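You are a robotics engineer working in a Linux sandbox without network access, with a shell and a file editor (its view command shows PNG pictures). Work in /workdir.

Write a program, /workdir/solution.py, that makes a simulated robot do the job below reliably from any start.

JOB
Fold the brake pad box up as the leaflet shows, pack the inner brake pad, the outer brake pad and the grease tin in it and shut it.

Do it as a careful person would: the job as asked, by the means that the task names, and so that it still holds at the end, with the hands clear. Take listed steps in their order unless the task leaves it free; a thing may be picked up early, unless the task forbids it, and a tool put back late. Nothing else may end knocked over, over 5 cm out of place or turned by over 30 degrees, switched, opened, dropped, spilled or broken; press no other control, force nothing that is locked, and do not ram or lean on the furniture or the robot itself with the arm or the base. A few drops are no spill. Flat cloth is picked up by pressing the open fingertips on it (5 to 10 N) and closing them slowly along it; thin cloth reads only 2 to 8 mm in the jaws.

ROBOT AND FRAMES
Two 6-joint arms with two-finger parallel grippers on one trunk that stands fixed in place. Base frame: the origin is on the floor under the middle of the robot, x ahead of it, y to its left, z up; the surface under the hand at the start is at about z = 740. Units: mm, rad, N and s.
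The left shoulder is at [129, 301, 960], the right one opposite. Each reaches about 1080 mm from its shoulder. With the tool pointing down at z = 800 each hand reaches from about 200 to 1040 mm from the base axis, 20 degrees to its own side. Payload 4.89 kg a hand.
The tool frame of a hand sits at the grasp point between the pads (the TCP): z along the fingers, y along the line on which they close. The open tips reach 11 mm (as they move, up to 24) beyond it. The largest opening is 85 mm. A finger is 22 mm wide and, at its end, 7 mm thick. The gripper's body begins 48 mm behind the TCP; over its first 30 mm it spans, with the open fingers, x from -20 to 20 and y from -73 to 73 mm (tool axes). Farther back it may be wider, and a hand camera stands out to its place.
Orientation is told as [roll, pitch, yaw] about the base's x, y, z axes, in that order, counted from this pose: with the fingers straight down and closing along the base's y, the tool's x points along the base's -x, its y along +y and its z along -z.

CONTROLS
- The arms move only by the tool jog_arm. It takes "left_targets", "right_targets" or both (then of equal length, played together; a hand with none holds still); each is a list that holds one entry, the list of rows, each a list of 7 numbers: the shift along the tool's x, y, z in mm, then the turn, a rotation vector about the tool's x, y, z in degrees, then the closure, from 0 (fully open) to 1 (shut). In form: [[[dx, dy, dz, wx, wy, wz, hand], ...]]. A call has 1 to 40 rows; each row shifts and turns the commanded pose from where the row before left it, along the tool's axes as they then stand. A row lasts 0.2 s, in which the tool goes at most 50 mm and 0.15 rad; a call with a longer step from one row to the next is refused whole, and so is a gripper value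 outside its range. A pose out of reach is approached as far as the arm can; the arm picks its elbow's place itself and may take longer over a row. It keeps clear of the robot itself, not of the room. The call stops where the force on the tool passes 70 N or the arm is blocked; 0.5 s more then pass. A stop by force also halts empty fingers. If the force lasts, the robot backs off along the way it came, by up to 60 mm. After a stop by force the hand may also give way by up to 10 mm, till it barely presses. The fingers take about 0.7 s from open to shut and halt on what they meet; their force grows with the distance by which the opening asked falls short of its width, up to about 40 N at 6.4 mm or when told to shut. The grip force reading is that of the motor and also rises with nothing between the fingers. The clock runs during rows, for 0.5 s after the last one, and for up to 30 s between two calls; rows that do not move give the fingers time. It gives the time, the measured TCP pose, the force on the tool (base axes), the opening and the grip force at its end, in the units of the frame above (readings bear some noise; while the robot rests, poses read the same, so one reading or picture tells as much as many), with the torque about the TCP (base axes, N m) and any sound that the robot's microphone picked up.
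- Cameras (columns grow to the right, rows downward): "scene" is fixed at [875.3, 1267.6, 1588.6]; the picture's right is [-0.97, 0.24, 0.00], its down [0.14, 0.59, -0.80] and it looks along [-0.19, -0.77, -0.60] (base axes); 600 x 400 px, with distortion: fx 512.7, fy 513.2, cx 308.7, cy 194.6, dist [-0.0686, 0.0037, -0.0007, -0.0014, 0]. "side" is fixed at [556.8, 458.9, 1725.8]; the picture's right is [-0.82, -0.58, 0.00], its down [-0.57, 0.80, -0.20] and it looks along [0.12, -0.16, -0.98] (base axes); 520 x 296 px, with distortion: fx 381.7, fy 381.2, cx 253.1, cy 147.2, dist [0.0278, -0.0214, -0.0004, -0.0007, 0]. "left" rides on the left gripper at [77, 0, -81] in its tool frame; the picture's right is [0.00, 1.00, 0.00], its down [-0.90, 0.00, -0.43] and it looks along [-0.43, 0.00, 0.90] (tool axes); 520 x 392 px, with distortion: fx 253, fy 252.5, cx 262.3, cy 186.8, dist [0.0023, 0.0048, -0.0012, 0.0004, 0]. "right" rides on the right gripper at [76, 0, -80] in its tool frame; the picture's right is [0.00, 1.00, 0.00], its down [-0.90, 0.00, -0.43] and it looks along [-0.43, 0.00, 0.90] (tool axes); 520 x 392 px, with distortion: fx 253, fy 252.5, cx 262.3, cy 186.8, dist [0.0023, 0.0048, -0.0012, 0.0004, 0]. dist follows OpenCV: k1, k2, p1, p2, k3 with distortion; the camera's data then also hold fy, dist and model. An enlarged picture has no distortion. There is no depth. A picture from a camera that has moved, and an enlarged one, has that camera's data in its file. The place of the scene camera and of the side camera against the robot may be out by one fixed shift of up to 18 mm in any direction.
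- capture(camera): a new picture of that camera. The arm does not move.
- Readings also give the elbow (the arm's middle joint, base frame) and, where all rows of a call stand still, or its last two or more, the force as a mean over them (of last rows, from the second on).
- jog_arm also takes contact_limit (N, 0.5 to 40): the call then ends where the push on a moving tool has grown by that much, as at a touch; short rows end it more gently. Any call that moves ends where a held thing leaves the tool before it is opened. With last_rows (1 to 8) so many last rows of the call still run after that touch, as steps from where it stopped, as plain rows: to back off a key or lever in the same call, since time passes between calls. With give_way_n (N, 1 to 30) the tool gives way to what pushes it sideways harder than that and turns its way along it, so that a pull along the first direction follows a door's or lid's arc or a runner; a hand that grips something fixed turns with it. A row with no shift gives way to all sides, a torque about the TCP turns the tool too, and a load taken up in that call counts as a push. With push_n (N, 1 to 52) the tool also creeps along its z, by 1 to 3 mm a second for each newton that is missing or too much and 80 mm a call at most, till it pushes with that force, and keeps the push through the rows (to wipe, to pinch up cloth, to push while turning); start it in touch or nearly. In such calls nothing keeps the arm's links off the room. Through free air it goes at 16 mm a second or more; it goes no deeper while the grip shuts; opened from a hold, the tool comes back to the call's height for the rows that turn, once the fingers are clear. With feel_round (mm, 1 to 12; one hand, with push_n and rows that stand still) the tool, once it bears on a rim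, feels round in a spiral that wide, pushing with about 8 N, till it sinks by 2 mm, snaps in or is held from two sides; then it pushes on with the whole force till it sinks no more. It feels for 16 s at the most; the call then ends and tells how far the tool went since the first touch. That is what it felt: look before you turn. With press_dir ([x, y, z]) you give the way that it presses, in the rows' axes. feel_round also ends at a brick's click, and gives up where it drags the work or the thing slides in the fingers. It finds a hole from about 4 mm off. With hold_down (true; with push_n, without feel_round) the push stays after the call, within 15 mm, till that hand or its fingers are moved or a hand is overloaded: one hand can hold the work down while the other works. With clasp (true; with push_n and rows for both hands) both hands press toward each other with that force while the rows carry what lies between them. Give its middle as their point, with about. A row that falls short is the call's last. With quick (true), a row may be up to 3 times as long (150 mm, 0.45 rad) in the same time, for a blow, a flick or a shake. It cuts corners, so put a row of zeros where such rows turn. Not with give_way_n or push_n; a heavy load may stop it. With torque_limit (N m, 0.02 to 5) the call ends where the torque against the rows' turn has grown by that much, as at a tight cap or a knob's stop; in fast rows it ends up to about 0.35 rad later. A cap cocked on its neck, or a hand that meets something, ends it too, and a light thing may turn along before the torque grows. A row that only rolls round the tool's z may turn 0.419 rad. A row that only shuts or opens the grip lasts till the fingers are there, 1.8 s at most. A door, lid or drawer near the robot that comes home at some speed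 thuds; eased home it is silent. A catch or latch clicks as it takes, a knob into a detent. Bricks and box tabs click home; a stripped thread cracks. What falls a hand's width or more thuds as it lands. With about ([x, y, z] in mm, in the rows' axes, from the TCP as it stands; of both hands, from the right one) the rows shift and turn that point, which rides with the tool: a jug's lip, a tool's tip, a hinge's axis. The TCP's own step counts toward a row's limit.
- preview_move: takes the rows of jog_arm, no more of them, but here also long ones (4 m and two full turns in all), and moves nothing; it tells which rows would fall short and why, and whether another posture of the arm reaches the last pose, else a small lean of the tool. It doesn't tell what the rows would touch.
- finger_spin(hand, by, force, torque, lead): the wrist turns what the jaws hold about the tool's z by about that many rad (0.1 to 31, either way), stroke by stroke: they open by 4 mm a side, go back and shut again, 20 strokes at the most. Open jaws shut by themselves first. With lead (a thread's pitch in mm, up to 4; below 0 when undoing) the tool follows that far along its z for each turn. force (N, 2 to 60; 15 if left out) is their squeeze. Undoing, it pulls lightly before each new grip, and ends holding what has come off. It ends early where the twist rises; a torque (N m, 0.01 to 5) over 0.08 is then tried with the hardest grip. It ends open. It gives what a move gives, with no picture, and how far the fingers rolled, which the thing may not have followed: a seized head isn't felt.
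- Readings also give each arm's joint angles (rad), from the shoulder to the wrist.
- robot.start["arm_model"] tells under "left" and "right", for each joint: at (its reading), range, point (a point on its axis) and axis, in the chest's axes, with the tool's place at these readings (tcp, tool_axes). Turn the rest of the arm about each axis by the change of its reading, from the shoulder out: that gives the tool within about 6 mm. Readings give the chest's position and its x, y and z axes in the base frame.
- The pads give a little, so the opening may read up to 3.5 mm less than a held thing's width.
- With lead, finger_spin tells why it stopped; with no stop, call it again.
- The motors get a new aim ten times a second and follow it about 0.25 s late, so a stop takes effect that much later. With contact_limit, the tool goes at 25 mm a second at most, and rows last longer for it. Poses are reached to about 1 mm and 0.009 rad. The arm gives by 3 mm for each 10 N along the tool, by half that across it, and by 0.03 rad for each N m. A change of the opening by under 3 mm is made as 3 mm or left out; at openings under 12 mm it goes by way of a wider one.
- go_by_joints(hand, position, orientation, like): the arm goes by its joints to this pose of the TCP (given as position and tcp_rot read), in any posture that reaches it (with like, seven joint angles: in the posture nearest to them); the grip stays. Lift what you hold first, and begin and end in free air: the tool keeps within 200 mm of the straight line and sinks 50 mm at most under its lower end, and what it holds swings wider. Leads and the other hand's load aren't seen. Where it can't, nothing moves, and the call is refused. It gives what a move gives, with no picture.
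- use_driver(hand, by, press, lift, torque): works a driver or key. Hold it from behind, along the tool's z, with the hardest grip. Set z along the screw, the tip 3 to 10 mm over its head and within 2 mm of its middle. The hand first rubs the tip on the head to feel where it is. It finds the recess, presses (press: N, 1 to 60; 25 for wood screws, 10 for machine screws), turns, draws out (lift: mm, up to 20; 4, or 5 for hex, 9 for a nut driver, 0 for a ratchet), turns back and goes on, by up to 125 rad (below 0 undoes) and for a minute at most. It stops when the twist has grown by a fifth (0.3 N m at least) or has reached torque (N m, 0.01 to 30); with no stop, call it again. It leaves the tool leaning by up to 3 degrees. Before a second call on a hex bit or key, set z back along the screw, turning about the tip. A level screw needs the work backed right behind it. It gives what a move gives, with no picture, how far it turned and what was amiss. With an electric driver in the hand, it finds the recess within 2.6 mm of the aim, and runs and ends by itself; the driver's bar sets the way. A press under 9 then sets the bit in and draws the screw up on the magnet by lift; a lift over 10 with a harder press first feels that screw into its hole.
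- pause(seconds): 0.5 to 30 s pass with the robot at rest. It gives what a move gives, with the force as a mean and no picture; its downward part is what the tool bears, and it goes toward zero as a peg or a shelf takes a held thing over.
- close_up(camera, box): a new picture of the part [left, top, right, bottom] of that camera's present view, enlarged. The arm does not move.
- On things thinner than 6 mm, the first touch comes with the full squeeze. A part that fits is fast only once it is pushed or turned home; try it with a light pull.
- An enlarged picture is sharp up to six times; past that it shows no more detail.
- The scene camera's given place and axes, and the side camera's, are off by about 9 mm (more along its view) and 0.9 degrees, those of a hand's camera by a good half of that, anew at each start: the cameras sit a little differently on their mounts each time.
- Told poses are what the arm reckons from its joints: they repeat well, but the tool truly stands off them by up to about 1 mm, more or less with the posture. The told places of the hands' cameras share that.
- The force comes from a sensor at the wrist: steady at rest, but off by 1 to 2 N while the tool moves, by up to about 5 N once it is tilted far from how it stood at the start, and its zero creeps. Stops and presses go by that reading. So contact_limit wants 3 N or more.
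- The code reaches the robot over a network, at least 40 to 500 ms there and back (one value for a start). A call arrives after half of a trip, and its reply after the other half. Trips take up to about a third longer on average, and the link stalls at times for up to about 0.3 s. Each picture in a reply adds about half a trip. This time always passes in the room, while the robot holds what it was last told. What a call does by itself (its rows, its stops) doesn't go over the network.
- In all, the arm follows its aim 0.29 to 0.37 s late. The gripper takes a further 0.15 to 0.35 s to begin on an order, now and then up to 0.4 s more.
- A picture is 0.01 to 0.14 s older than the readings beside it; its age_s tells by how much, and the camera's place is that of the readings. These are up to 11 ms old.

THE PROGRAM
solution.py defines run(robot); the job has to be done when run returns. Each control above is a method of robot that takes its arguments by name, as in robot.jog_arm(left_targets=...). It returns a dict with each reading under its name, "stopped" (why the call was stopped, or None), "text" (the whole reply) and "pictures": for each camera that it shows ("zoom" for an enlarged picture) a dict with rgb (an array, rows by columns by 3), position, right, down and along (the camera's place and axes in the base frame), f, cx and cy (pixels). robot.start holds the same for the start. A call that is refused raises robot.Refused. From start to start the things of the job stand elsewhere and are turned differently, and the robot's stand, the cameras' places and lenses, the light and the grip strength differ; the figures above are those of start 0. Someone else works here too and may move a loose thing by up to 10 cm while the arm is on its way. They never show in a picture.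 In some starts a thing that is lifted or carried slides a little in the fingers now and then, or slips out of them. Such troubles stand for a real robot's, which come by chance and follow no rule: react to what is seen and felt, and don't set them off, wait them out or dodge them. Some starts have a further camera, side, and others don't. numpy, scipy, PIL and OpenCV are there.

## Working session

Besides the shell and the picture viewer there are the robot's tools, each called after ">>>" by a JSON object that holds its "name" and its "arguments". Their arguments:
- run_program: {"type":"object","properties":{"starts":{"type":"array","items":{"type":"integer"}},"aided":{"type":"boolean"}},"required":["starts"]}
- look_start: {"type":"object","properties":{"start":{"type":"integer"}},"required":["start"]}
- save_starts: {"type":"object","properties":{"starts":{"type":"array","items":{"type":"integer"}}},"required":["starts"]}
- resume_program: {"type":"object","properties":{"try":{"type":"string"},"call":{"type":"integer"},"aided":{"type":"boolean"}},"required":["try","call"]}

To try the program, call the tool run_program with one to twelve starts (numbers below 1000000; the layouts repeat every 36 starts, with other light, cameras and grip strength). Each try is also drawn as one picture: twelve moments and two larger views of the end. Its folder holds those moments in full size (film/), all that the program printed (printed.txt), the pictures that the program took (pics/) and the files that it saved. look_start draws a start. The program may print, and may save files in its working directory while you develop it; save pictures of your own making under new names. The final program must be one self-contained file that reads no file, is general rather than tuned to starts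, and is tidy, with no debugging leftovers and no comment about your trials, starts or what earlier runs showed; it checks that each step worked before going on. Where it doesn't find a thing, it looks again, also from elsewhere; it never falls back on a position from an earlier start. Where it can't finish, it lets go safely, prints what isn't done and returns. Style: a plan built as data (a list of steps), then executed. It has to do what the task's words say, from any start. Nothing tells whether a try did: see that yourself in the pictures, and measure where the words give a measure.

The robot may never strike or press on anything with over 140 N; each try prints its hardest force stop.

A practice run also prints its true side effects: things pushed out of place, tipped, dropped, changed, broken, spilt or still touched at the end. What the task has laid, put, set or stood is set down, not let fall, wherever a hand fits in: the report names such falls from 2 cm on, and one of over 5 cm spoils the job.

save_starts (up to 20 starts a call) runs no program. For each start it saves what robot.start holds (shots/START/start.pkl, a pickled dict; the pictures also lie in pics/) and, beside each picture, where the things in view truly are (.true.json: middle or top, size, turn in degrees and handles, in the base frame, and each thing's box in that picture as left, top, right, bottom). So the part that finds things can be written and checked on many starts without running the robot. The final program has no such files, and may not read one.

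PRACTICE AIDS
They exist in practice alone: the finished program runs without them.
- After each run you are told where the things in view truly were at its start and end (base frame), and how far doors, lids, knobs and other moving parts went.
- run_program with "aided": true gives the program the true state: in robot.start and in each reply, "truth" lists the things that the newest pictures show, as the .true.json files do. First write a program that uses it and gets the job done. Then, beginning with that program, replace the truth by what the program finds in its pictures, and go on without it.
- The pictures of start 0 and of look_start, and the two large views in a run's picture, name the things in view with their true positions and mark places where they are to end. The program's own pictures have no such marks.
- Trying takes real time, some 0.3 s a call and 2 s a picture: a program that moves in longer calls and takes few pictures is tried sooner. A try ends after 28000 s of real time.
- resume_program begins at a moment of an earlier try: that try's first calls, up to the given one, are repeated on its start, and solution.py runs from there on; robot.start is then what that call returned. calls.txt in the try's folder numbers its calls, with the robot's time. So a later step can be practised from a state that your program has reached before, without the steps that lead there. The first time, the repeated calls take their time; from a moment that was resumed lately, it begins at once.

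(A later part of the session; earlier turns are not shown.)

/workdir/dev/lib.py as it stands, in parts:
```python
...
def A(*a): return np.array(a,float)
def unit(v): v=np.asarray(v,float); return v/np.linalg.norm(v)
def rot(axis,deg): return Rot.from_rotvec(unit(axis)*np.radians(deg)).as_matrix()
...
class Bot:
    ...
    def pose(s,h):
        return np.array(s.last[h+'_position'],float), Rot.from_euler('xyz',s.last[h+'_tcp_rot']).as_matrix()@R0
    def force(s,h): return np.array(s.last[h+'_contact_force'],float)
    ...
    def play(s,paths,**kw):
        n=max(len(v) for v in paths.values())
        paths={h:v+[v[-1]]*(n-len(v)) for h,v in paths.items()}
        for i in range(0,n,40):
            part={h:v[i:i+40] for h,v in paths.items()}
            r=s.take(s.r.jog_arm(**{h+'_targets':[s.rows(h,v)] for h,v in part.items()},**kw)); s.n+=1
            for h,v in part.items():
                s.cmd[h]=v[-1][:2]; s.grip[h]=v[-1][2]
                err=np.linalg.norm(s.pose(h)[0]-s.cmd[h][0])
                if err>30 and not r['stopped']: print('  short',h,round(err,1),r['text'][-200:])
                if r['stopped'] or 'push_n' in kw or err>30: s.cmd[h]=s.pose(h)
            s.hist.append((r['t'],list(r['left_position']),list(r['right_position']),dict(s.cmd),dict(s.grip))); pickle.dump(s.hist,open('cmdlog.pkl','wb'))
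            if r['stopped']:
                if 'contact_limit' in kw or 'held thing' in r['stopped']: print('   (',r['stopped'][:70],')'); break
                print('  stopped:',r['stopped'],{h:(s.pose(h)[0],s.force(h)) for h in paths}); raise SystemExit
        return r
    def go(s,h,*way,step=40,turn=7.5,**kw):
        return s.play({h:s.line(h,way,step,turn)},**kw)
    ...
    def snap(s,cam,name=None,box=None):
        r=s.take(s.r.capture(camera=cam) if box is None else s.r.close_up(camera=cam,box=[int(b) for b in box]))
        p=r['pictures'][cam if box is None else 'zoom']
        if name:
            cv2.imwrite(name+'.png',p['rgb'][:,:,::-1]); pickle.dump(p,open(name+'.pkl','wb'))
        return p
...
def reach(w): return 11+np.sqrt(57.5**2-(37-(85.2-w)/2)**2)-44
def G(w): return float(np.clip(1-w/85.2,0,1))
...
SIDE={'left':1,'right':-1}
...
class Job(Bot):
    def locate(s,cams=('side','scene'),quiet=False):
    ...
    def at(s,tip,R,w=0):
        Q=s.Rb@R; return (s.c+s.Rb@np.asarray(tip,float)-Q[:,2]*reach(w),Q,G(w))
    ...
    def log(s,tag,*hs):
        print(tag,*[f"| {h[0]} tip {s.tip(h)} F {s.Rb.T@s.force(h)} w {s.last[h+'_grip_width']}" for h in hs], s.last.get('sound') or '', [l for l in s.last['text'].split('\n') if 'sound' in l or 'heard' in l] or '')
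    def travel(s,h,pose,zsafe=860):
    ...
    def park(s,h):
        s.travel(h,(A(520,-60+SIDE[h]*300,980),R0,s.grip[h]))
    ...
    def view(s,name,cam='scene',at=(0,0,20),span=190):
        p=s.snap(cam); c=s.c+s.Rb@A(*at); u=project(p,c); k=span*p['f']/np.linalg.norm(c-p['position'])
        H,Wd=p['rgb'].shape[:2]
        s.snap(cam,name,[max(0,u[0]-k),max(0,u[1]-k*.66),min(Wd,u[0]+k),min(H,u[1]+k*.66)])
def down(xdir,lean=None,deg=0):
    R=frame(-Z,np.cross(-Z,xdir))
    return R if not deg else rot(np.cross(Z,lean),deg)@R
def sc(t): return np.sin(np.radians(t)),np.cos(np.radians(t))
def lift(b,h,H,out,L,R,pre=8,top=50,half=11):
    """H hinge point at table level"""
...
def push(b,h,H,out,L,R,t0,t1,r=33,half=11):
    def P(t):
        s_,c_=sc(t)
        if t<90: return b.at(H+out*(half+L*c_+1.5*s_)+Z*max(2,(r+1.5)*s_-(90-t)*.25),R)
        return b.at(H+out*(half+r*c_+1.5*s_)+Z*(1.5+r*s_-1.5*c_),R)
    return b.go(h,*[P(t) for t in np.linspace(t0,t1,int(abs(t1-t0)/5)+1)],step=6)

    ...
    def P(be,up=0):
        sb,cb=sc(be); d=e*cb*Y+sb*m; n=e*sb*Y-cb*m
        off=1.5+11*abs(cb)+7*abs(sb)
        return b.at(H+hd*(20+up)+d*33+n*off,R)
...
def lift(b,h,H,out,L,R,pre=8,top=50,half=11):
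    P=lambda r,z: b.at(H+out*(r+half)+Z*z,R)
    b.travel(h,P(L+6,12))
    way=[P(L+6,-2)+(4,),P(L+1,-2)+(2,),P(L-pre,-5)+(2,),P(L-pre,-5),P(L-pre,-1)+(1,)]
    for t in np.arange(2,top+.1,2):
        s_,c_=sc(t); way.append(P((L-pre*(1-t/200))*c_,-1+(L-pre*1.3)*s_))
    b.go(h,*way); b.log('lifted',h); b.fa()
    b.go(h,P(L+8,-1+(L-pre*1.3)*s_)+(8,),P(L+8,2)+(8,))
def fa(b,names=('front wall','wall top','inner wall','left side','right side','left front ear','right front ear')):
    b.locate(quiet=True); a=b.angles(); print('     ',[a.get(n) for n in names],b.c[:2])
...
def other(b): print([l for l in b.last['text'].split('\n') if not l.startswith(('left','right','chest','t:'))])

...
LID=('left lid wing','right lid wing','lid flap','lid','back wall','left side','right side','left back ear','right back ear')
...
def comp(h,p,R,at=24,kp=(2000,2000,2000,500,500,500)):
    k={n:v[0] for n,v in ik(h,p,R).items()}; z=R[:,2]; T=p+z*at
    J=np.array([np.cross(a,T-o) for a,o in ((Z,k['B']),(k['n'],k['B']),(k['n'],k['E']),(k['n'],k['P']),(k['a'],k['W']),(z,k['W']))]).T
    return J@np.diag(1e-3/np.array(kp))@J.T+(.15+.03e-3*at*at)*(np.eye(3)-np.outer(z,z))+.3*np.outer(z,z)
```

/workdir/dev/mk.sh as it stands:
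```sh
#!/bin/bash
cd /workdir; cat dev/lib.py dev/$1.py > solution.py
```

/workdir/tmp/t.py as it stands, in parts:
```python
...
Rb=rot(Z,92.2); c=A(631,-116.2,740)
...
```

```bash
cd /workdir; python3 - <<'E'
s=open('dev/lib.py').read()
s=s.replace("pickle.dump(s.hist,open('cmdlog.pkl','wb'))","pickle.dump(s.hist,open('cmdlog.pkl','wb')); pickle.dump(({h:(s.cmd[h],s.pose(h),s.force(h),s.last[h+'_ft_torque'],s.last[h+'_grip_width']) for h in s.cmd},r['stopped']),open('forces.pkl','ab'))")
open('dev/lib.py','w').write(s)
E
cat >> dev/lib.py <<'E'
def setforce(b,h,F,n=2):
    for i in range(n):
        p,R=b.cmd[h]; b.go(h,(p+.85*comp(h,p,R)@(b.force(h)-b.Rb@A(*F)),None),step=4)
def hold(b,h,tip,R,F):
    b.travel(h,b.at(A(*tip)+Z*10,R)); b.go(h,b.at(A(*tip)-Z*1.5,R),step=4); b.log('touch',h)
    setforce(b,h,(0,0,F[2]),1); b.log('h1',h); setforce(b,h,F,1); b.log('hold',h)
def unhold(b,h):
    setforce(b,h,(0,0,3),1); b.log('unhold',h)
def crease(b,h,H,out,L,dwell=6,press=6):
    R=down(out)
    lift(b,h,H,out,L,R,pre=7); b.fa(LID)
    push(b,h,H,out,L,R,10,150,r=L-9); b.log('over',h); b.fa(LID)
    b.go(h,b.at(H-out*(L-14)+Z*14,R),b.at(H-out*(L-14)+Z*(6-press),R),step=3); b.log('flat',h); b.fa(LID)
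    b.r.pause(seconds=dwell)
    b.go(h,b.at(H-out*(L-14)+Z*14,R),b.at(H+out*0+Z*30,R),b.at(H+out*25+Z*40,R),step=8); b.fa(LID)
def item(b,n):
    b.truth={}; b.snap('scene'); b.snap('side'); t=b.truth[n]; print('   ',n,t['centre'],t['yaw'],t['tilt']); return A(*t['centre']),t['yaw']
def tcp(tip,R,w): return (tip-R[:,2]*reach(w),R,G(w))
def pack(b,h,n,spot,close,xdir):
    c,yaw=item(b,n); ax=rot(Z,yaw)@X; u=unit((c-A(60,420*SIDE[h],0))*A(1,1,0))
    if 'tin' in n: ax=u
    if ax@u>0: ax=-ax
    R=down(ax); g=A(c[0],c[1],744)
    b.travel(h,tcp(g+Z*40,R,66)); b.go(h,tcp(g,R,66),step=10); b.go(h,(None,None,1.)); b.log('grip',h); print(b.last[h+'_grasp_force'])
    b.go(h,(b.cmd[h][0]+Z*30,None),step=10); b.log('lifted',h); print(b.last[h+'_ft_torque']); w=b.last[h+'_grip_width']
    Rp=b.Rb@down(xdir); P=lambda z:(b.c+b.Rb@A(*spot,z)-Rp[:,2]*reach(66),Rp,1.)
    b.travel(h,P(70)); b.go(h,P(14),step=12); b.go(h,P(5),step=3); b.log('set',h)
    b.go(h,(None,None,G(w+7))); b.log('open',h); b.go(h,(b.cmd[h][0]+Z*70,None),step=15); item(b,n); b.fa()
E
cat > dev/e18.py <<'E'
def run(robot):
    b=Job(robot); b.locate()
    hold(b,'left',(30,170,3),down(X,unit(A(1,-1,0)),20),(0,-6,45)); b.fa(LID)
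    crease(b,'right',A(0,255,0),Y,34.6)
    b.park('right'); unhold(b,'left'); b.park('left'); b.locate()
    h='right'
    c,yaw=item(b,'inner brake pad'); u=unit((c-A(60,-420,0))*A(1,1,0)); R=down(-u,-u,40); print(R[:,2])
    top=A(c[0],c[1],758+7)
    b.travel(h,tcp(top+Z*15,R,0)); b.go(h,tcp(top-Z*4,R,0),step=3); b.log('press',h)
    for k in range(3):
        b.go(h,(b.cmd[h][0]-u*40,None),step=8); b.log('drag',h); item(b,'inner brake pad')
    b.go(h,(b.cmd[h][0]+Z*40,None)); b.snap(h,'pad'); b.park(h)
E
dev/mk.sh e18
```

```text
(no output)
```

>>> {"name": "resume_program", "arguments": {"try": "034_start23", "call": 208, "aided": true}}

```text
start 23: the program ran to its end; ended at 570 s after 47 calls; force stops 0; side effects: none; picture: runs/037_start23/film.png
truly, at the start (base frame, mm): brake pad box middle [624.0, -117.0, 741.0], turned 91.0 degrees; inner brake pad middle [1053.0, -308.0, 749.0], turned -116.0 degrees; brake pad box inside top [622.0, -117.0, 743.0], turned 91.0 degrees; outer brake pad middle [889.0, -267.0, 749.0], turned -6.0 degrees; grease tin middle [752.0, -313.0, 749.0], turned -32.0 degrees; box leaflet middle [718.0, -519.0, 873.0], turned -178.0 degrees; brake pad box right back ear middle [527.0, -6.0, 741.0], turned to 0.0 degrees (shut 90.0, open 0.0); brake pad box right side middle [622.0, -4.0, 741.0], turned to 0.0 degrees (shut 90.0, open 0.0); brake pad box right lid wing middle [433.0, -17.0, 741.0], turned to 0.0 degrees (shut 90.0, open 0.0); brake pad box back wall middle [528.0, -119.0, 741.0], turned to -0.0 degrees (shut 90.0, open 0.0); brake pad box right front ear middle [720.0, -3.0, 741.0], turned to -0.0 degrees (shut 90.0, open 0.0); brake pad box lid middle [438.0, -120.0, 741.0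], turned to 0.0 degrees (shut 90.0, open 0.0); brake pad box front wall middle [720.0, -116.0, 741.0], turned to -0.0 degrees (shut 90.0, open 0.0); brake pad box left back ear middle [531.0, -231.0, 741.0], turned to 0.0 degrees (shut 90.0, open 0.0); brake pad box wall top middle [745.0, -115.0, 741.0], turned to -0.0 degrees (shut 90.0, open 0.0); brake pad box left side middle [626.0, -230.0, 741.0], turned to 0.0 degrees (shut 90.0, open 0.0)
truly, at the end (base frame, mm): brake pad box middle [633.0, -116.0, 742.0], turned 93.0 degrees; inner brake pad middle [943.0, -321.0, 749.0], turned -118.0 degrees; brake pad box inside top [632.0, -116.0, 743.0], turned 93.0 degrees; outer brake pad middle [887.0, -267.0, 749.0], turned -6.0 degrees; grease tin middle [752.0, -313.0, 749.0], turned -32.0 degrees; brake pad box left lid wing middle [449.0, -209.0, 757.0], turned to 102.5 degrees (shut 90.0, open 0.0); brake pad box left back ear middle [565.0, -186.0, 762.0], turned to 86.3 degrees (shut 90.0, open 0.0); brake pad box left side middle [638.0, -206.0, 763.0], turned to 91.6 degrees (shut 90.0, open 0.0); box leaflet middle [712.0, -537.0, 873.0], turned -179.0 degrees; brake pad box back wall middle [538.0, -121.0, 742.0], turned to -0.1 degrees (shut 90.0, open 0.0); brake pad box lid middle [447.0, -125.0, 741.0], turned to 0.0 degrees (shut 90.0, open 0.0); brake pad box lid flap middle [382.0, -129.0, 758.0], turned to 102.9 degrees (shut 90.0, open 0.0); brake pad box right side middle [629.0, -25.0, 763.0], turned to 91.1 degrees (shut 90.0, open 0.0); brake pad box wall top middle [704.0, -112.0, 785.0], turned to 90.5 degrees (shut 90.0, open 0.0); brake pad box right back ear middle [558.0, -53.0, 762.0], turned to 86.5 degrees (shut 90.0, open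 0.0); brake pad box right lid wing middle [440.0, -42.0, 757.0], turned to 102.6 degrees (shut 90.0, open 0.0)
truly, parts that move: brake pad box right back ear turns from 90 (shut) to 0 (open) degrees: 0 at the start, 0 to 86.5 on the way, 86.5 at the end; brake pad box right side turns from 90 (shut) to 0 (open) degrees: 0 at the start, 0 to 91.1 on the way, 91.1 at the end; brake pad box right lid wing turns from 90 (shut) to 0 (open) degrees: 0 at the start, 0 to 102.6 on the way, 102.6 at the end; brake pad box back wall turns from 90 (shut) to 0 (open) degrees: -0 at the start, -0.3 to -0 on the way, -0.1 at the end; brake pad box right front ear turns from 90 (shut) to 0 (open) degrees: -0 at the start, -0 to -0 on the way, -0 at the end; brake pad box lid turns from 90 (shut) to 0 (open) degrees: 0 at the start, 0 to 0.3 on the way, 0 at the end; brake pad box front wall turns from 90 (shut) to 0 (open) degrees: -0 at the start, -0 to 89.3 on the way, 89.3 at the end; brake pad box left back ear turns from 90 (shut) to 0 (open) degrees: 0 at the start, 0 to 86.3 on the way, 86.3 at the end
    box [ 631.  -116.3] 92.2 tilt 0 {'L lid wing': 103, 'L back ear': 86, 'L side': 92, 'R side': 91, 'wall top': 90, 'R back ear': 86, 'R lid wing': 103}
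touch | l tip [ 29.5 169.5   5.2] F [1.8 2.4 8.1] w 0.0  
h1 | l tip [ 29.5 169.5   4.7] F [-6.3 -5.  44.6] w 0.0  
hold | l tip [ 29.5 169.4   4.4] F [-1.5 -7.3 44.9] w 0.0  
      [102.6, 102.6, 0.2, 0.3, -0.2, 91.6, 91.1, 86.3, 86.5] [ 631. -116.]
lifted | r tip [ -1.4 294.1  18.9] F [-2.3 26.4 10.2] w 0.0  
      [89.3, 90.5, None, 91.6, 91.1, None, None] [ 632.  -114.6]
      [102.5, 102.6, 13.3, 0.3, -0.3, 91.6, 91.1, 86.3, 86.5] [ 632.  -114.6]
over | r tip [ -0.3 245.   16. ] F [-0.   2.9  2.8] w 0.0  
      [102.5, 102.6, 147.5, 0.3, -0.3, 91.6, 91.1, 86.3, 86.5] [ 632.  -114.4]
flat | r tip [ -0.6 233.4   6.4] F [-0.   1.2 18. ] w 0.0  
      [102.5, 102.6, 172.0, 0.2, -0.3, 91.6, 91.1, 86.3, 86.5] [ 632.  -114.4]
      [102.5, 102.6, 102.9, 0.3, -0.3, 91.6, 91.1, 86.3, 86.5] [ 631.8 -114.2]
unhold | l tip [ 27.7 167.6   5.5] F [1.3 1.3 3.7] w 0.0  
    box [ 633.  -115.5] 93.0 tilt 0 {'L lid wing': 102, 'L back ear': 86, 'L side': 92, 'lid flap': 103, 'R side': 91, 'wall top': 90, 'R back ear': 86, 'R lid wing': 103}
    inner brake pad [1053.0, -308.0, 749.0] -116.0 0
[ 0.6  0.1 -0.8]
press | r tip [-215.7 -410.3   24.8] F [ 0.1 -2.1  4. ] w 0.0  
drag | r tip [-217.2 -371.1   24.8] F [ 1.3 -3.6  5. ] w 0.0  
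    inner brake pad [1018.0, -307.0, 749.0] -98.0 0
drag | r tip [-219.8 -331.5   24.7] F [ 2.1 -4.2  5.9] w 0.0  
    inner brake pad [979.0, -312.0, 749.0] -98.0 0
drag | r tip [-222.5 -292.3   24.6] F [ 1.5 -5.   5.4] w 0.0  
    inner brake pad [943.0, -321.0, 749.0] -118.0 0
```

```bash
cd /workdir
tail -2 runs/037_start23/calls.txt
cat >> dev/lib.py <<'E'
def raise_lid(b,h='right'):
    R=down(Y); P=lambda y,z: b.at((0,y+11,z),R); L=182.5
    b.travel(h,P(263,12)); b.go(h,P(263,-1),P(253.5,-1),step=3); b.log('pre',h)
    K=lambda t:P(74+(L-np.interp(t,[10,30],[3,0]))*sc(t)[1],-1+(L-4)*sc(t)[0]-np.interp(t,[25,50],[0,10]))
    for seg in ((1,2,4,6,8,10),(14,18,22,26,30),(40,50,60),(70,80,90,92)):
        b.go(h,*[K(t) for t in seg],step=10); b.log(f'lid {seg[-1]}',h); b.fa(LID)
    b.r.pause(seconds=3); b.go(h,P(130,165),P(220,165)); b.fa(LID)
E
cat > dev/e19.py <<'E'
def run(robot):
    b=Job(robot); b.locate()
    hold(b,'left',(25,-15,3),down(X,unit(A(1,-.5,0)),15),(0,0,25))
    raise_lid(b)
    b.park('right'); unhold(b,'left'); b.park('left'); b.locate(); b.view('v0',at=(0,50,50),span=230)
    pack(b,'right','inner brake pad',(49,3),X,Y)
    pack(b,'right','outer brake pad',(-49,3),X,Y)
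    pack(b,'right','grease tin',(0,3),Y,-X)
    b.travel('right',b.at((0,-20,200),down(X))); b.snap('right','w0'); b.park('right'); b.locate()
E
dev/mk.sh e19
```

```text
254 566.1 s capture
255 570.2 s jog_arm
```

>>> {"name": "resume_program", "arguments": {"try": "037_start23", "call": 255, "aided": true}}

```text
start 23: the program ran to its end; ended at 698 s after 81 calls; force stops 0; side effects: none; picture: runs/038_start23/film.png
truly, at the start (base frame, mm): brake pad box middle [624.0, -117.0, 741.0], turned 91.0 degrees; inner brake pad middle [1053.0, -308.0, 749.0], turned -116.0 degrees; brake pad box inside top [622.0, -117.0, 743.0], turned 91.0 degrees; outer brake pad middle [889.0, -267.0, 749.0], turned -6.0 degrees; grease tin middle [752.0, -313.0, 749.0], turned -32.0 degrees; box leaflet middle [718.0, -519.0, 873.0], turned -178.0 degrees; brake pad box right back ear middle [527.0, -6.0, 741.0], turned to 0.0 degrees (shut 90.0, open 0.0); brake pad box right side middle [622.0, -4.0, 741.0], turned to 0.0 degrees (shut 90.0, open 0.0); brake pad box right lid wing middle [433.0, -17.0, 741.0], turned to 0.0 degrees (shut 90.0, open 0.0); brake pad box back wall middle [528.0, -119.0, 741.0], turned to -0.0 degrees (shut 90.0, open 0.0); brake pad box right front ear middle [720.0, -3.0, 741.0], turned to -0.0 degrees (shut 90.0, open 0.0); brake pad box lid middle [438.0, -120.0, 741.0], turned to 0.0 degrees (shut 90.0, open 0.0); brake pad box front wall middle [720.0, -116.0, 741.0], turned to -0.0 degrees (shut 90.0, open 0.0); brake pad box left back ear middle [531.0, -231.0, 741.0], turned to 0.0 degrees (shut 90.0, open 0.0); brake pad box wall top middle [745.0, -115.0, 741.0], turned to -0.0 degrees (shut 90.0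, open 0.0); brake pad box left side middle [626.0, -230.0, 741.0], turned to 0.0 degrees (shut 90.0, open 0.0)
truly, at the end (base frame, mm): brake pad box middle [635.0, -117.0, 741.0], turned 93.0 degrees; inner brake pad middle [631.0, -68.0, 752.0], turned -177.0 degrees; brake pad box inside top [633.0, -117.0, 743.0], turned 93.0 degrees; outer brake pad middle [634.0, -166.0, 752.0], turned 3.0 degrees; grease tin middle [633.0, -119.0, 752.0], turned 53.0 degrees; brake pad box left lid wing middle [456.0, -210.0, 774.0], turned to 102.5 degrees (shut 90.0, open 0.0); brake pad box left back ear middle [566.0, -187.0, 763.0], turned to 86.2 degrees (shut 90.0, open 0.0); brake pad box left side middle [640.0, -208.0, 763.0], turned to 90.9 degrees (shut 90.0, open 0.0); box leaflet middle [712.0, -537.0, 873.0], turned -179.0 degrees; brake pad box lid flap middle [391.0, -130.0, 789.0], turned to 102.6 degrees (shut 90.0, open 0.0); brake pad box lid middle [451.0, -127.0, 758.0], turned to 13.4 degrees (shut 90.0, open 0.0); brake pad box back wall middle [539.0, -122.0, 741.0], turned to 0.0 degrees (shut 90.0, open 0.0); brake pad box right lid wing middle [447.0, -43.0, 774.0], turned to 102.5 degrees (shut 90.0, open 0.0); brake pad box right side middle [630.0, -26.0, 763.0], turned to 90.8 degrees (shut 90.0, open 0.0); brake pad box wall top middle [706.0, -113.0, 785.0], turned to 90.4 degrees (shut 90.0, open 0.0); brake pad box right back ear middle [559.0, -54.0, 763.0], turned to 86.5 degrees (shut 90.0, open 0.0)
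truly, parts that move: brake pad box right back ear turns from 90 (shut) to 0 (open) degrees: 0 at the start, 0 to 86.5 on the way, 86.5 at the end; brake pad box right side turns from 90 (shut) to 0 (open) degrees: 0 at the start, 0 to 91.1 on the way, 90.8 at the end; brake pad box right lid wing turns from 90 (shut) to 0 (open) degrees: 0 at the start, 0 to 102.6 on the way, 102.5 at the end; brake pad box back wall turns from 90 (shut) to 0 (open) degrees: -0 at the start, -0.3 to 14.6 on the way, 0 at the end; brake pad box right front ear turns from 90 (shut) to 0 (open) degrees: -0 at the start, -0 to -0 on the way, -0 at the end; brake pad box lid turns from 90 (shut) to 0 (open) degrees: 0 at the start, -0.1 to 18.1 on the way, 13.4 at the end; brake pad box front wall turns from 90 (shut) to 0 (open) degrees: -0 at the start, -0 to 89.3 on the way, 89.3 at the end; brake pad box left back ear turns from 90 (shut) to 0 (open) degrees: 0 at the start, 0 to 86.3 on the way, 86.2 at the end
3.6 -2.8 24.6] w 0.0  
hold | l tip [ 24.9 -15.5   4.5] F [ 1.1 -0.4 24.5] w 0.0  
pre | r tip [ -0.4 266.5  -0.2] F [ 1.  11.8  8.7] w 0.0  
lid 10 | r tip [ -0.5 263.3  28.4] F [-0.9  8.5  0.6] w 0.0  
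      [102.5, 102.6, 103.0, 6.6, 4.2, 91.6, 91.1, 86.2, 86.5] [ 634.  -115.8]
lid 30 | r tip [ -0.4 243.4  85.4] F [-0.7  4.9  1. ] w 0.0  
      [102.5, 102.6, 103.0, 18.1, 14.6, 91.6, 91.1, 86.2, 86.5] [ 634.  -115.8]
lid 60 | r tip [  0.3 175.  143.5] F [-0.3  0.1 -0.2] w 0.0  
      [102.5, 102.5, 102.7, 12.6, 0.1, 91.6, 91.1, 86.2, 86.5] [ 634.  -115.8]
lid 92 | r tip [  0.   77.9 167.9] F [-0.1  0.2 -0.3] w 0.0  
      [102.5, 102.5, 102.7, 12.6, 0.1, 91.6, 91.1, 86.2, 86.5] [ 634.  -115.8]
      [102.5, 102.5, 102.7, 12.6, 0.1, 91.6, 91.0, 86.2, 86.5] [ 634.  -115.8]
unhold | l tip [ 24.8 -15.9   4.9] F [0.1 1.5 2.6] w 0.0  
    box [ 635. -116.] 93.1 tilt 0 {'L lid wing': 102, 'L back ear': 86, 'L side': 92, 'lid flap': 103, 'lid': 13, 'R lid wing': 102, 'R side': 91, 'wall top': 90, 'R back ear': 86}
    inner brake pad [943.0, -321.0, 749.0] -118.0 0
grip | r tip [-221.5 -297.5    1.4] F [-0.3  1.1  2.9] w 44.9  
24.5
lifted | r tip [-221.7 -297.7   31.1] F [ 0.2 -0.1 -2.6] w 44.9  
[-0.05, 0.03, 0.0]
set | r tip [48.8  1.3  4.3] F [-0.6  1.8  5.8] w 44.9  
open | r tip [48.8  1.1  5.8] F [-0.1 -0.6  1.3] w 51.5  
    inner brake pad [631.0, -67.0, 752.0] -177.0 0
      [89.3, 90.4, 88.6, 91.6, 90.8, None, None] [ 635.  -115.6]
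    outer brake pad [887.0, -267.0, 749.0] -6.0 0
grip | r tip [-165.7 -244.6    1.4] F [ 0.2 -0.7  0.5] w 44.9  
24.7
lifted | r tip [-165.6 -244.5   30.8] F [-0.1 -0.3 -2.9] w 44.9  
[0.0, 0.04, 0.03]
set | r tip [-49.    1.2   4.3] F [0.2 1.1 4.2] w 44.9  
open | r tip [-49.    1.2   5.5] F [ 0.1 -0.3  0.4] w 51.5  
    outer brake pad [634.0, -166.0, 752.0] 3.0 0
      [89.3, 90.4, 88.7, 90.9, 90.8, None, None] [ 635.  -116.8]
    grease tin [752.0, -313.0, 749.0] -32.0 0
grip | r tip [-202.4 -107.7    1.5] F [ 0.3 -0.1  0.8] w 46.0  
24.9
lifted | r tip [-202.3 -107.9   30.9] F [ 0.4 -0.2 -0.6] w 46.0  
[-0.09, 0.04, 0.02]
set | r tip [0.1 1.4 4.3] F [-0.1  1.6  6.6] w 46.0  
open | r tip [0.1 1.4 5.7] F [ 0.6 -0.3  0.7] w 53.1  
    grease tin [633.0, -119.0, 752.0] 53.0 0
      [89.3, 90.4, 88.7, 90.9, 90.8, None, None] [ 635.  -116.8]
    box [ 635.  -116.7] 93.1 tilt 0 {'L lid wing': 102, 'L back ear': 86, 'L side': 91, 'lid flap': 103, 'lid': 13, 'R lid wing': 102, 'R side': 91, 'wall top': 90, 'R back ear': 86}
```

View /workdir/runs/038_start23/w0.png

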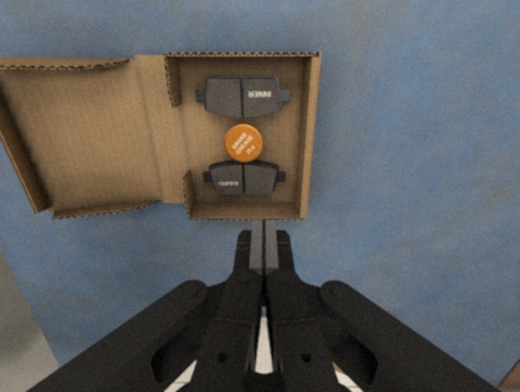

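```bash
cd /workdir; tail -4 runs/038_start23/calls.txt
```

```text
333 692.9 s capture
334 696.9 s jog_arm
335 697.2 s capture
336 697.7 s capture
```

```bash
cd /workdir
cat >> dev/lib.py <<'E'
def corner(b,y,z,lean,x=0):
    R=down(Y,Y,lean); return b.at(A(x,y,z)+R[:,0]*11,R)
def backstop(b,h):
    R=down(-Y,-Y,20); P=lambda y,z:b.at(A(0,y,z)+R[:,0]*11,R)
    b.travel(h,P(-85,15)); b.go(h,P(-74.5,15),step=3); b.log('stop',h)
E
cat > dev/e20.py <<'E'
def run(robot):
    b=Job(robot); b.locate(); h='right'
    backstop(b,'left'); b.locate()
    b.travel(h,corner(b,262,24,0))
    for seg in (((250,24,0),(244,40,0),(232,65,3),(215,88,6)),((190,108,10),(160,125,14)),((125,135,18),(95,135,20),(80,130,20)),((78,100,20),(77,75,20)),((75,52,20),)):
        b.go(h,*[corner(b,*s) for s in seg],step=6); b.log(f'{seg[-1]}',h,'left'); b.fa(LID)
    print('resume',b.last['t']); b.view('v0',at=(0,30,50),span=200)
    for seg in (((70,70,20),(55,80,20)),((40,78,15),(28,70,10)),((22,60,5),),((20,53,0),),((20,47,0),),((20,42,0),)):
        b.go(h,*[corner(b,*s) for s in seg],step=4); b.log(f'{seg[-1]}',h,'left'); b.fa(LID); other(b)
    b.view('v1',at=(0,0,40),span=160)
    b.r.pause(seconds=6); b.go(h,corner(b,20,90,0),step=4); b.fa(LID); b.r.pause(seconds=5); b.fa(LID); b.view('v2',at=(0,0,40),span=160)
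E
dev/mk.sh e20
```

```text
(no output)
```

>>> {"name": "resume_program", "arguments": {"try": "038_start23", "call": 334, "aided": true}}

```text
start 23: the program ran to its end; ended at 775 s after 53 calls; force stops 0; side effects: pad box front is still touched; pad box lid is still touched; picture: runs/039_start23/film.png
truly, at the start (base frame, mm): brake pad box middle [624.0, -117.0, 741.0], turned 91.0 degrees; inner brake pad middle [1053.0, -308.0, 749.0], turned -116.0 degrees; brake pad box inside top [622.0, -117.0, 743.0], turned 91.0 degrees; outer brake pad middle [889.0, -267.0, 749.0], turned -6.0 degrees; grease tin middle [752.0, -313.0, 749.0], turned -32.0 degrees; box leaflet middle [718.0, -519.0, 873.0], turned -178.0 degrees; brake pad box right back ear middle [527.0, -6.0, 741.0], turned to 0.0 degrees (shut 90.0, open 0.0); brake pad box right side middle [622.0, -4.0, 741.0], turned to 0.0 degrees (shut 90.0, open 0.0); brake pad box right lid wing middle [433.0, -17.0, 741.0], turned to 0.0 degrees (shut 90.0, open 0.0); brake pad box back wall middle [528.0, -119.0, 741.0], turned to -0.0 degrees (shut 90.0, open 0.0); brake pad box right front ear middle [720.0, -3.0, 741.0], turned to -0.0 degrees (shut 90.0, open 0.0); brake pad box lid middle [438.0, -120.0, 741.0], turned to 0.0 degrees (shut 90.0, open 0.0); brake pad box front wall middle [720.0, -116.0, 741.0], turned to -0.0 degrees (shut 90.0, open 0.0); brake pad box left back ear middle [531.0, -231.0, 741.0], turned to 0.0 degrees (shut 90.0, open 0.0); brake pad box wall top middle [745.0, -115.0, 741.0], turned to -0.0 degrees (shut 90.0, open 0.0); brake pad box left side middle [626.0, -230.0, 741.0], turned to 0.0 degrees (shut 90.0, open 0.0)
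truly, at the end (base frame, mm): brake pad box middle [635.0, -115.0, 741.0], turned 93.0 degrees; inner brake pad middle [644.0, -64.0, 752.0], turned -177.0 degrees; brake pad box inside top [633.0, -115.0, 743.0], turned 93.0 degrees; outer brake pad middle [649.0, -173.0, 752.0], turned 14.0 degrees; grease tin middle [634.0, -117.0, 752.0], turned 53.0 degrees; brake pad box front wall middle [709.0, -112.0, 763.0], turned to 89.4 degrees (shut 90.0, open 0.0); brake pad box wall top middle [706.0, -112.0, 785.0], turned to 89.9 degrees (shut 90.0, open 0.0); brake pad box inner wall middle [702.0, -112.0, 763.0], turned to 90.7 degrees (shut 90.0, open 0.0); brake pad box lid flap middle [647.0, -115.0, 826.0], turned to 102.6 degrees (shut 90.0, open 0.0); brake pad box lid middle [583.0, -118.0, 804.0], turned to 111.8 degrees (shut 90.0, open 0.0); brake pad box right front ear middle [702.0, -47.0, 763.0], turned to 89.5 degrees (shut 90.0, open 0.0); brake pad box right lid wing middle [587.0, -44.0, 798.0], turned to 146.5 degrees (shut 90.0, open 0.0); brake pad box left lid wing middle [595.0, -192.0, 797.0], turned to 138.4 degrees (shut 90.0, open 0.0); brake pad box right back ear middle [574.0, -47.0, 763.0], turned to 123.4 degrees (shut 90.0, open 0.0); brake pad box back wall middle [543.0, -120.0, 754.0], turned to 34.9 degrees (shut 90.0, open 0.0); brake pad box right side middle [630.0, -24.0, 763.0], turned to 89.1 degrees (shut 90.0, open 0.0)
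truly, parts that move: brake pad box right back ear turns from 90 (shut) to 0 (open) degrees: 0 at the start, 0 to 124 on the way, 123.4 at the end; brake pad box right side turns from 90 (shut) to 0 (open) degrees: 0 at the start, 0 to 91.8 on the way, 89.1 at the end; brake pad box right lid wing turns from 90 (shut) to 0 (open) degrees: 0 at the start, 0 to 167.3 on the way, 146.5 at the end; brake pad box back wall turns from 90 (shut) to 0 (open) degrees: -0 at the start, -0.1 to 39.8 on the way, 34.9 at the end; brake pad box right front ear turns from 90 (shut) to 0 (open) degrees: -0 at the start, -0 to 89.5 on the way, 89.5 at the end; brake pad box lid turns from 90 (shut) to 0 (open) degrees: 0 at the start, -0.1 to 131.2 on the way, 111.8 at the end; brake pad box front wall turns from 90 (shut) to 0 (open) degrees: -0 at the start, -0 to 90.6 on the way, 89.4 at the end; brake pad box left back ear turns from 90 (shut) to 0 (open) degrees: 0 at the start, 0 to 130.8 on the way, 130.8 at the end
, 'R side': 91, 'L side': 91, 'R back ear': 86, 'L back ear': 86, 'L lid wing': 102, 'lid': 14, 'R lid wing': 102}
(215, 88, 6) | r tip [ -0.2 224.1  85.5] F [0.4 2.  0.7] w 0.0 | l tip [  1.6 -86.9  11.9] F [ 0.1 -4.2 -0.6] w 0.0  
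      [102.4, 102.5, 102.6, 40.3, 4.2, 90.9, 90.8, None, 86.4] [ 635.2 -116. ]
(160, 125, 14) | r tip [ -0.3 168.5 121.6] F [ 0.2  1.1 -0.5] w 0.0 | l tip [  0.4 -85.1  11.8] F [ 0.2 -2.4 -0.1] w 0.0  
      [102.4, 102.5, 102.6, 56.3, 14.6, 90.8, 90.8, None, 86.4] [ 634.8 -116.2]
(80, 130, 20) | r tip [  0.1  89.  126. ] F [0.6 1.8 2.6] w 0.0 | l tip [  0.3 -85.2  11.9] F [-0.4 -1.5 -0.7] w 0.0  
      [102.4, 102.5, 102.6, 94.4, 13.8, 90.8, 90.8, None, 99.5] [ 634.  -116.4]
(77, 75, 20) | r tip [ 0.1 85.4 72.1] F [0.8 1.7 4.8] w 0.0 | l tip [  0.5 -86.1  11.9] F [-0.1 -2.1 -0.8] w 0.0  
      [None, 128.3, 102.6, 116.6, 4.4, 91.8, 91.8, 113.7, 113.7] [ 634.2 -116.4]
(75, 52, 20) | r tip [ 0.3 83.3 49.3] F [-0.1  1.7  7.1] w 0.0 | l tip [  0.3 -86.   11.9] F [-0.  -2.1 -0.6] w 0.0  
      [None, 148.7, 102.6, 131.1, 0.2, 91.8, 91.8, 113.7, 114.4] [ 634.2 -116.4]
resume 735.1
(55, 80, 20) | r tip [ 0.5 63.5 75. ] F [0.2 3.  0.9] w 0.0 | l tip [  0.3 -86.   12. ] F [-0.2 -2.  -0.9] w 0.0  
      [None, 143.7, 102.6, 121.8, 11.3, 91.8, 91.8, 114.1, 115.1] [ 634.2 -116.4]
[]
(28, 70, 10) | r tip [ 0.6 38.1 69.9] F [-0.2  8.7  7.5] w 0.0 | l tip [  0.4 -86.7  12.4] F [-0.8 -4.8 -0.6] w 0.0  
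      [None, 163.3, 102.6, 127.2, 20.7, 91.7, 91.7, 116.7, 117.3] [ 635. -116.]
[]
(22, 60, 5) | r tip [ 0.8 34.6 69.8] F [-2.  19.6 27.1] w 0.0 | l tip [  0.6 -87.   12.5] F [-0.3 -9.  -0.7] w 0.0  
      [None, 161.2, 102.6, 125.9, 24.4, 91.0, 91.0, 124.5, 123.2] [ 637.  -115.8]
[]
(20, 53, 0) | r tip [ 0.7 33.8 69.5] F [-3.3 28.4 41.9] w 0.0 | l tip [  0.6 -85.5  12.5] F [ -0.3 -11.4  -1. ] w 0.0  
      [None, 162.8, 102.6, 124.7, 27.4, 90.2, 90.0, 127.2, 123.5] [ 638.  -115.2]
[]
(20, 47, 0) | r tip [ 0.3 31.6 68.6] F [-3.5 26.2 53.2] w 0.0 | l tip [  0.1 -85.1  12.5] F [ -0.3 -12.1  -0.8] w 0.0  
      [None, 164.3, 102.6, 123.5, 30.3, 89.7, 89.1, 129.8, 123.8] [ 638.  -115.2]
[]
(20, 42, 0) | r tip [ 0.6 29.  67.7] F [-5.4 22.8 61.3] w 0.0 | l tip [  0.2 -85.3  12.5] F [ -0.4 -12.7  -0.5] w 0.0  
      [None, 165.8, 102.6, 122.2, 33.0, 89.4, 88.9, 130.6, 124.0] [ 638. -115.]
[]
      [None, 146.5, 102.6, 111.8, 34.9, 89.3, 89.1, None, 123.4] [ 635.  -115.4]
      [None, 146.5, 102.6, 111.8, 34.9, 89.3, 89.1, None, 123.4] [ 634.8 -115.4]
```

```bash
cd /workdir
cat >> dev/lib.py <<'E'
def swing(b,h,s,a1=60,b0=0):
    Hl=A(0,117,1.5); Hb=A(0,74,1.5); Q0=rot(X,b0)
    R=rot(Y,-s*12.5)@rot(X,-a1/2-b0)@down(Y); tip=A(s*87,200,1.5)+rot(Y,-s*12.5)@A(0,0,14)
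    R=Q0@R; tip=Hl+Q0@(tip-Hl)
    def P(a,w,back=0):
        Q=rot(X,a); p,Rr,g=b.at(Hb+Q@(tip-R[:,2]*back-Hb),Q@R,0); return (p,Rr,G(w))
    b.travel(h,P(0,26,45)); b.go(h,P(0,26),step=10); b.go(h,P(0,0)); b.log('grip',h); b.fa(LID)
    b.go(h,*[P(a,0) for a in np.arange(5,a1+1,5)]); b.log('up',h); b.fa(LID); b.r.pause(seconds=2)
    b.go(h,*[P(a,0) for a in np.linspace(a1,a1*.6,5)]); b.log('back',h); b.fa(LID)
    b.go(h,P(a1*.6,26)); b.go(h,P(a1*.6,26,50),step=10); b.fa(LID)
def shut(b,h):
    Hb=A(74,1.5); Hl=A(74,44.5)
    def C(H,r,t,lean): s_,c_=sc(t); return corner(b,*(H+r*A(c_,s_)+1.5*A(s_,-c_)),lean)
    b.travel(h,corner(b,250,70,20))
    for seg in (((176,24),(170,32),(165,40)),((162,50),(160,60),(158,70)),((156,80),(155,90),(155,96))):
        b.go(h,*[C(Hb,r,t,20) for r,t in seg],step=6); b.log(f'{seg[-1]}',h,'left'); b.fa(LID)
    print('resume',b.last['t'])
    for seg in (((112,110,20),(112,120,18),(113,130,15)),((114,140,12),(115,150,8)),((116,160,4),(117,168,0)),((118,174,0),),((119,180,0),),((119,183,0),)):
        b.go(h,*[C(Hl,*s) for s in seg],step=4); b.log(f'{seg[-1]}',h,'left'); b.fa(LID); other(b)
E
cat > dev/e21.py <<'E'
def run(robot):
    b=Job(robot); b.locate(); h='right'
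    swing(b,h,-1,b0=13)
    b.travel(h,b.at((-150,250,150),down(Y)),zsafe=930)
    backstop(b,'left'); b.locate()
    shut(b,h)
    b.view('v1',at=(0,0,40),span=160)
    b.r.pause(seconds=6); b.go(h,(b.cmd[h][0]+Z*70,None),step=4); b.fa(LID); b.r.pause(seconds=5); b.fa(LID); b.view('v2',at=(0,0,40),span=160)
E
dev/mk.sh e21
```

```text
(no output)
```

>>> {"name": "resume_program", "arguments": {"try": "038_start23", "call": 334, "aided": true}}

```text
start 23: the program ran to its end; ended at 795 s after 62 calls; force stops 0; side effects: none; picture: runs/040_start23/film.png
truly, at the start (base frame, mm): brake pad box middle [624.0, -117.0, 741.0], turned 91.0 degrees; inner brake pad middle [1053.0, -308.0, 749.0], turned -116.0 degrees; brake pad box inside top [622.0, -117.0, 743.0], turned 91.0 degrees; outer brake pad middle [889.0, -267.0, 749.0], turned -6.0 degrees; grease tin middle [752.0, -313.0, 749.0], turned -32.0 degrees; box leaflet middle [718.0, -519.0, 873.0], turned -178.0 degrees; brake pad box right back ear middle [527.0, -6.0, 741.0], turned to 0.0 degrees (shut 90.0, open 0.0); brake pad box right side middle [622.0, -4.0, 741.0], turned to 0.0 degrees (shut 90.0, open 0.0); brake pad box right lid wing middle [433.0, -17.0, 741.0], turned to 0.0 degrees (shut 90.0, open 0.0); brake pad box back wall middle [528.0, -119.0, 741.0], turned to -0.0 degrees (shut 90.0, open 0.0); brake pad box right front ear middle [720.0, -3.0, 741.0], turned to -0.0 degrees (shut 90.0, open 0.0); brake pad box lid middle [438.0, -120.0, 741.0], turned to 0.0 degrees (shut 90.0, open 0.0); brake pad box front wall middle [720.0, -116.0, 741.0], turned to -0.0 degrees (shut 90.0, open 0.0); brake pad box left back ear middle [531.0, -231.0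, 741.0], turned to 0.0 degrees (shut 90.0, open 0.0); brake pad box wall top middle [745.0, -115.0, 741.0], turned to -0.0 degrees (shut 90.0, open 0.0); brake pad box left side middle [626.0, -230.0, 741.0], turned to 0.0 degrees (shut 90.0, open 0.0)
truly, at the end (base frame, mm): brake pad box middle [635.0, -102.0, 741.0], turned 98.0 degrees; inner brake pad middle [627.0, -54.0, 752.0], turned -172.0 degrees; brake pad box inside top [633.0, -103.0, 743.0], turned 98.0 degrees; outer brake pad middle [641.0, -150.0, 752.0], turned 8.0 degrees; grease tin middle [635.0, -104.0, 752.0], turned 58.0 degrees; brake pad box wall top middle [705.0, -93.0, 785.0], turned to 90.0 degrees (shut 90.0, open 0.0); brake pad box front wall middle [709.0, -93.0, 763.0], turned to 89.3 degrees (shut 90.0, open 0.0); brake pad box inner wall middle [701.0, -93.0, 763.0], turned to 89.1 degrees (shut 90.0, open 0.0); brake pad box left side middle [647.0, -193.0, 763.0], turned to 90.8 degrees (shut 90.0, open 0.0); brake pad box right side middle [623.0, -12.0, 763.0], turned to 90.7 degrees (shut 90.0, open 0.0); brake pad box left back ear middle [572.0, -178.0, 763.0], turned to 86.2 degrees (shut 90.0, open 0.0); brake pad box right back ear middle [554.0, -46.0, 763.0], turned to 86.4 degrees (shut 90.0, open 0.0); brake pad box back wall middle [540.0, -115.0, 745.0], turned to 8.7 degrees (shut 90.0, open 0.0); brake pad box lid middle [458.0, -126.0, 779.0], turned to 17.6 degrees (shut 90.0, open 0.0); brake pad box right lid wing middle [451.0, -43.0, 794.0], turned to 102.5 degrees (shut 90.0, open 0.0); brake pad box lid flap middle [408.0, -133.0, 823.0], turned to 103.0 degrees (shut 90.0, open 0.0)
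truly, parts that move: brake pad box right back ear turns from 90 (shut) to 0 (open) degrees: 0 at the start, 0 to 86.5 on the way, 86.4 at the end; brake pad box right side turns from 90 (shut) to 0 (open) degrees: 0 at the start, 0 to 90.8 on the way, 90.7 at the end; brake pad box right lid wing turns from 90 (shut) to 0 (open) degrees: 0 at the start, 0 to 102.5 on the way, 102.5 at the end; brake pad box back wall turns from 90 (shut) to 0 (open) degrees: -0 at the start, -0 to 26 on the way, 8.7 at the end; brake pad box right front ear turns from 90 (shut) to 0 (open) degrees: -0 at the start, -0 to -0 on the way, -0 at the end; brake pad box lid turns from 90 (shut) to 0 (open) degrees: 0 at the start, 0 to 41.7 on the way, 17.6 at the end; brake pad box front wall turns from 90 (shut) to 0 (open) degrees: -0 at the start, -0 to 90.7 on the way, 89.3 at the end; brake pad box left back ear turns from 90 (shut) to 0 (open) degrees: 0 at the start, 0 to 86.2 on the way, 86.2 at the end
0.8, 86.2, 86.4] [ 654.1 -111. ]
  short left 95.8  -413.0, 1381.1]
left joints allow a turn about the tool's z of: [0.524, -5.411]
chest position: [0.1, -0.2, 959.9]
chest axes: [[1.0, -0.0001, -0.0001], [0.0001, 1.0, 0.0001], [0.0001, -0.0001, 1.0]]
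stop | l tip [  7.2 -83.4  40.1] F [ 3.2 -4.  37.7] w 0.0  
    box [ 654. -111.] 96.1 tilt 0 {'wall top': 90, 'front wall': 91, 'inner wall': 89, 'R side': 91, 'L side': 91, 'L lid wing': 99, 'lid flap': 103, 'R back ear': 86, 'L back ear': 86, 'back wall': 7, 'lid': 17}
(165, 40) | r tip [ -0.5 210.1 102.3] F [ 0.4 -0.6 -0.4] w 0.0 | l tip [  6.9 -83.5  40.1] F [ 3.9 -2.9 39.5] w 0.0  
      [99.3, 102.5, 103.1, 19.3, 8.7, 90.8, 90.8, None, 86.4] [ 654. -111.]
(158, 70) | r tip [ -0.8 137.5 145.1] F [ 0.5 -0.9  0.3] w 0.0 | l tip [  6.7 -83.5  40.1] F [ 3.1 -2.7 39.8] w 0.0  
      [99.3, 102.5, 103.1, 19.3, 8.7, 90.8, 90.8, None, 86.4] [ 654. -112.]
(155, 96) | r tip [ -0.6  67.9 151.5] F [ 0.3 -0.1 -0.3] w 0.0 | l tip [  7.6 -83.7  40. ] F [ 2.5 -2.7 39.8] w 0.0  
      [99.3, 102.5, None, 19.2, 8.7, 90.8, 90.8, 86.2, 86.4] [ 653.6 -112. ]
resume 751.5
(113, 130, 15) | r tip [ -1.4  10.9 129.5] F [ 0.3 -0.1  0.4] w 0.0 | l tip [  7.5 -84.   40. ] F [ 3.  -2.9 39.5] w 0.0  
      [99.3, 102.5, None, 19.2, 8.7, 90.8, 90.8, 86.2, 86.4] [ 653.6 -112. ]
[]
(115, 150, 8) | r tip [ -1.2 -16.6 101.3] F [ 0.2 -0.2  0.6] w 0.0 | l tip [  7.4 -84.1  40. ] F [ 2.1 -2.9 39.5] w 0.0  
      [99.3, 102.5, None, 19.2, 8.7, 90.8, 90.8, 86.2, 86.4] [ 653.4 -112. ]
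[]
(117, 168, 0) | r tip [  1.6 -30.2  74.1] F [12.  19.   9.1] w 0.0 | l tip [ 11.7 -77.9  39.5] F [-21.9 -33.9  52.1] w 0.0  
      [99.3, 102.5, None, 18.6, 8.6, 90.8, 90.7, 86.2, 86.4] [ 634.8 -102.6]
[]
(118, 174, 0) | r tip [ -6.4 -40.7  63.1] F [-0.1 -0.4  0.6] w 0.0 | l tip [  -9.2 -101.6   19.6] F [ 0.   0.  -0.6] w 0.0  
      [99.3, 102.5, None, 17.6, 8.7, 90.8, 90.7, 86.2, 86.4] [ 634.8 -102.4]
[]
(119, 180, 0) | r tip [ -6.7 -40.7  61.8] F [-0.1 -0.3  0.4] w 0.0 | l tip [  -9.3 -101.6   19.7] F [-0.  -0.1 -0.5] w 0.0  
      [99.3, 102.5, None, 17.6, 8.7, 90.8, 90.7, 86.2, 86.4] [ 634.8 -102.4]
[]
(119, 183, 0) | r tip [ -6.4 -40.5  60.9] F [ 0.1 -0.2  0.6] w 0.0 | l tip [  -9.3 -101.6   19.7] F [ 0.   0.3 -0.8] w 0.0  
      [99.3, 102.5, None, 17.6, 8.7, 90.8, 90.7, 86.2, 86.4] [ 634.8 -102.4]
[]
      [99.3, 102.5, None, 17.6, 8.7, 90.8, 90.7, 86.2, 86.4] [ 634.8 -102.4]
      [99.3, 102.5, None, 17.6, 8.7, 90.8, 90.7, 86.2, 86.4] [ 634.8 -102.4]
```

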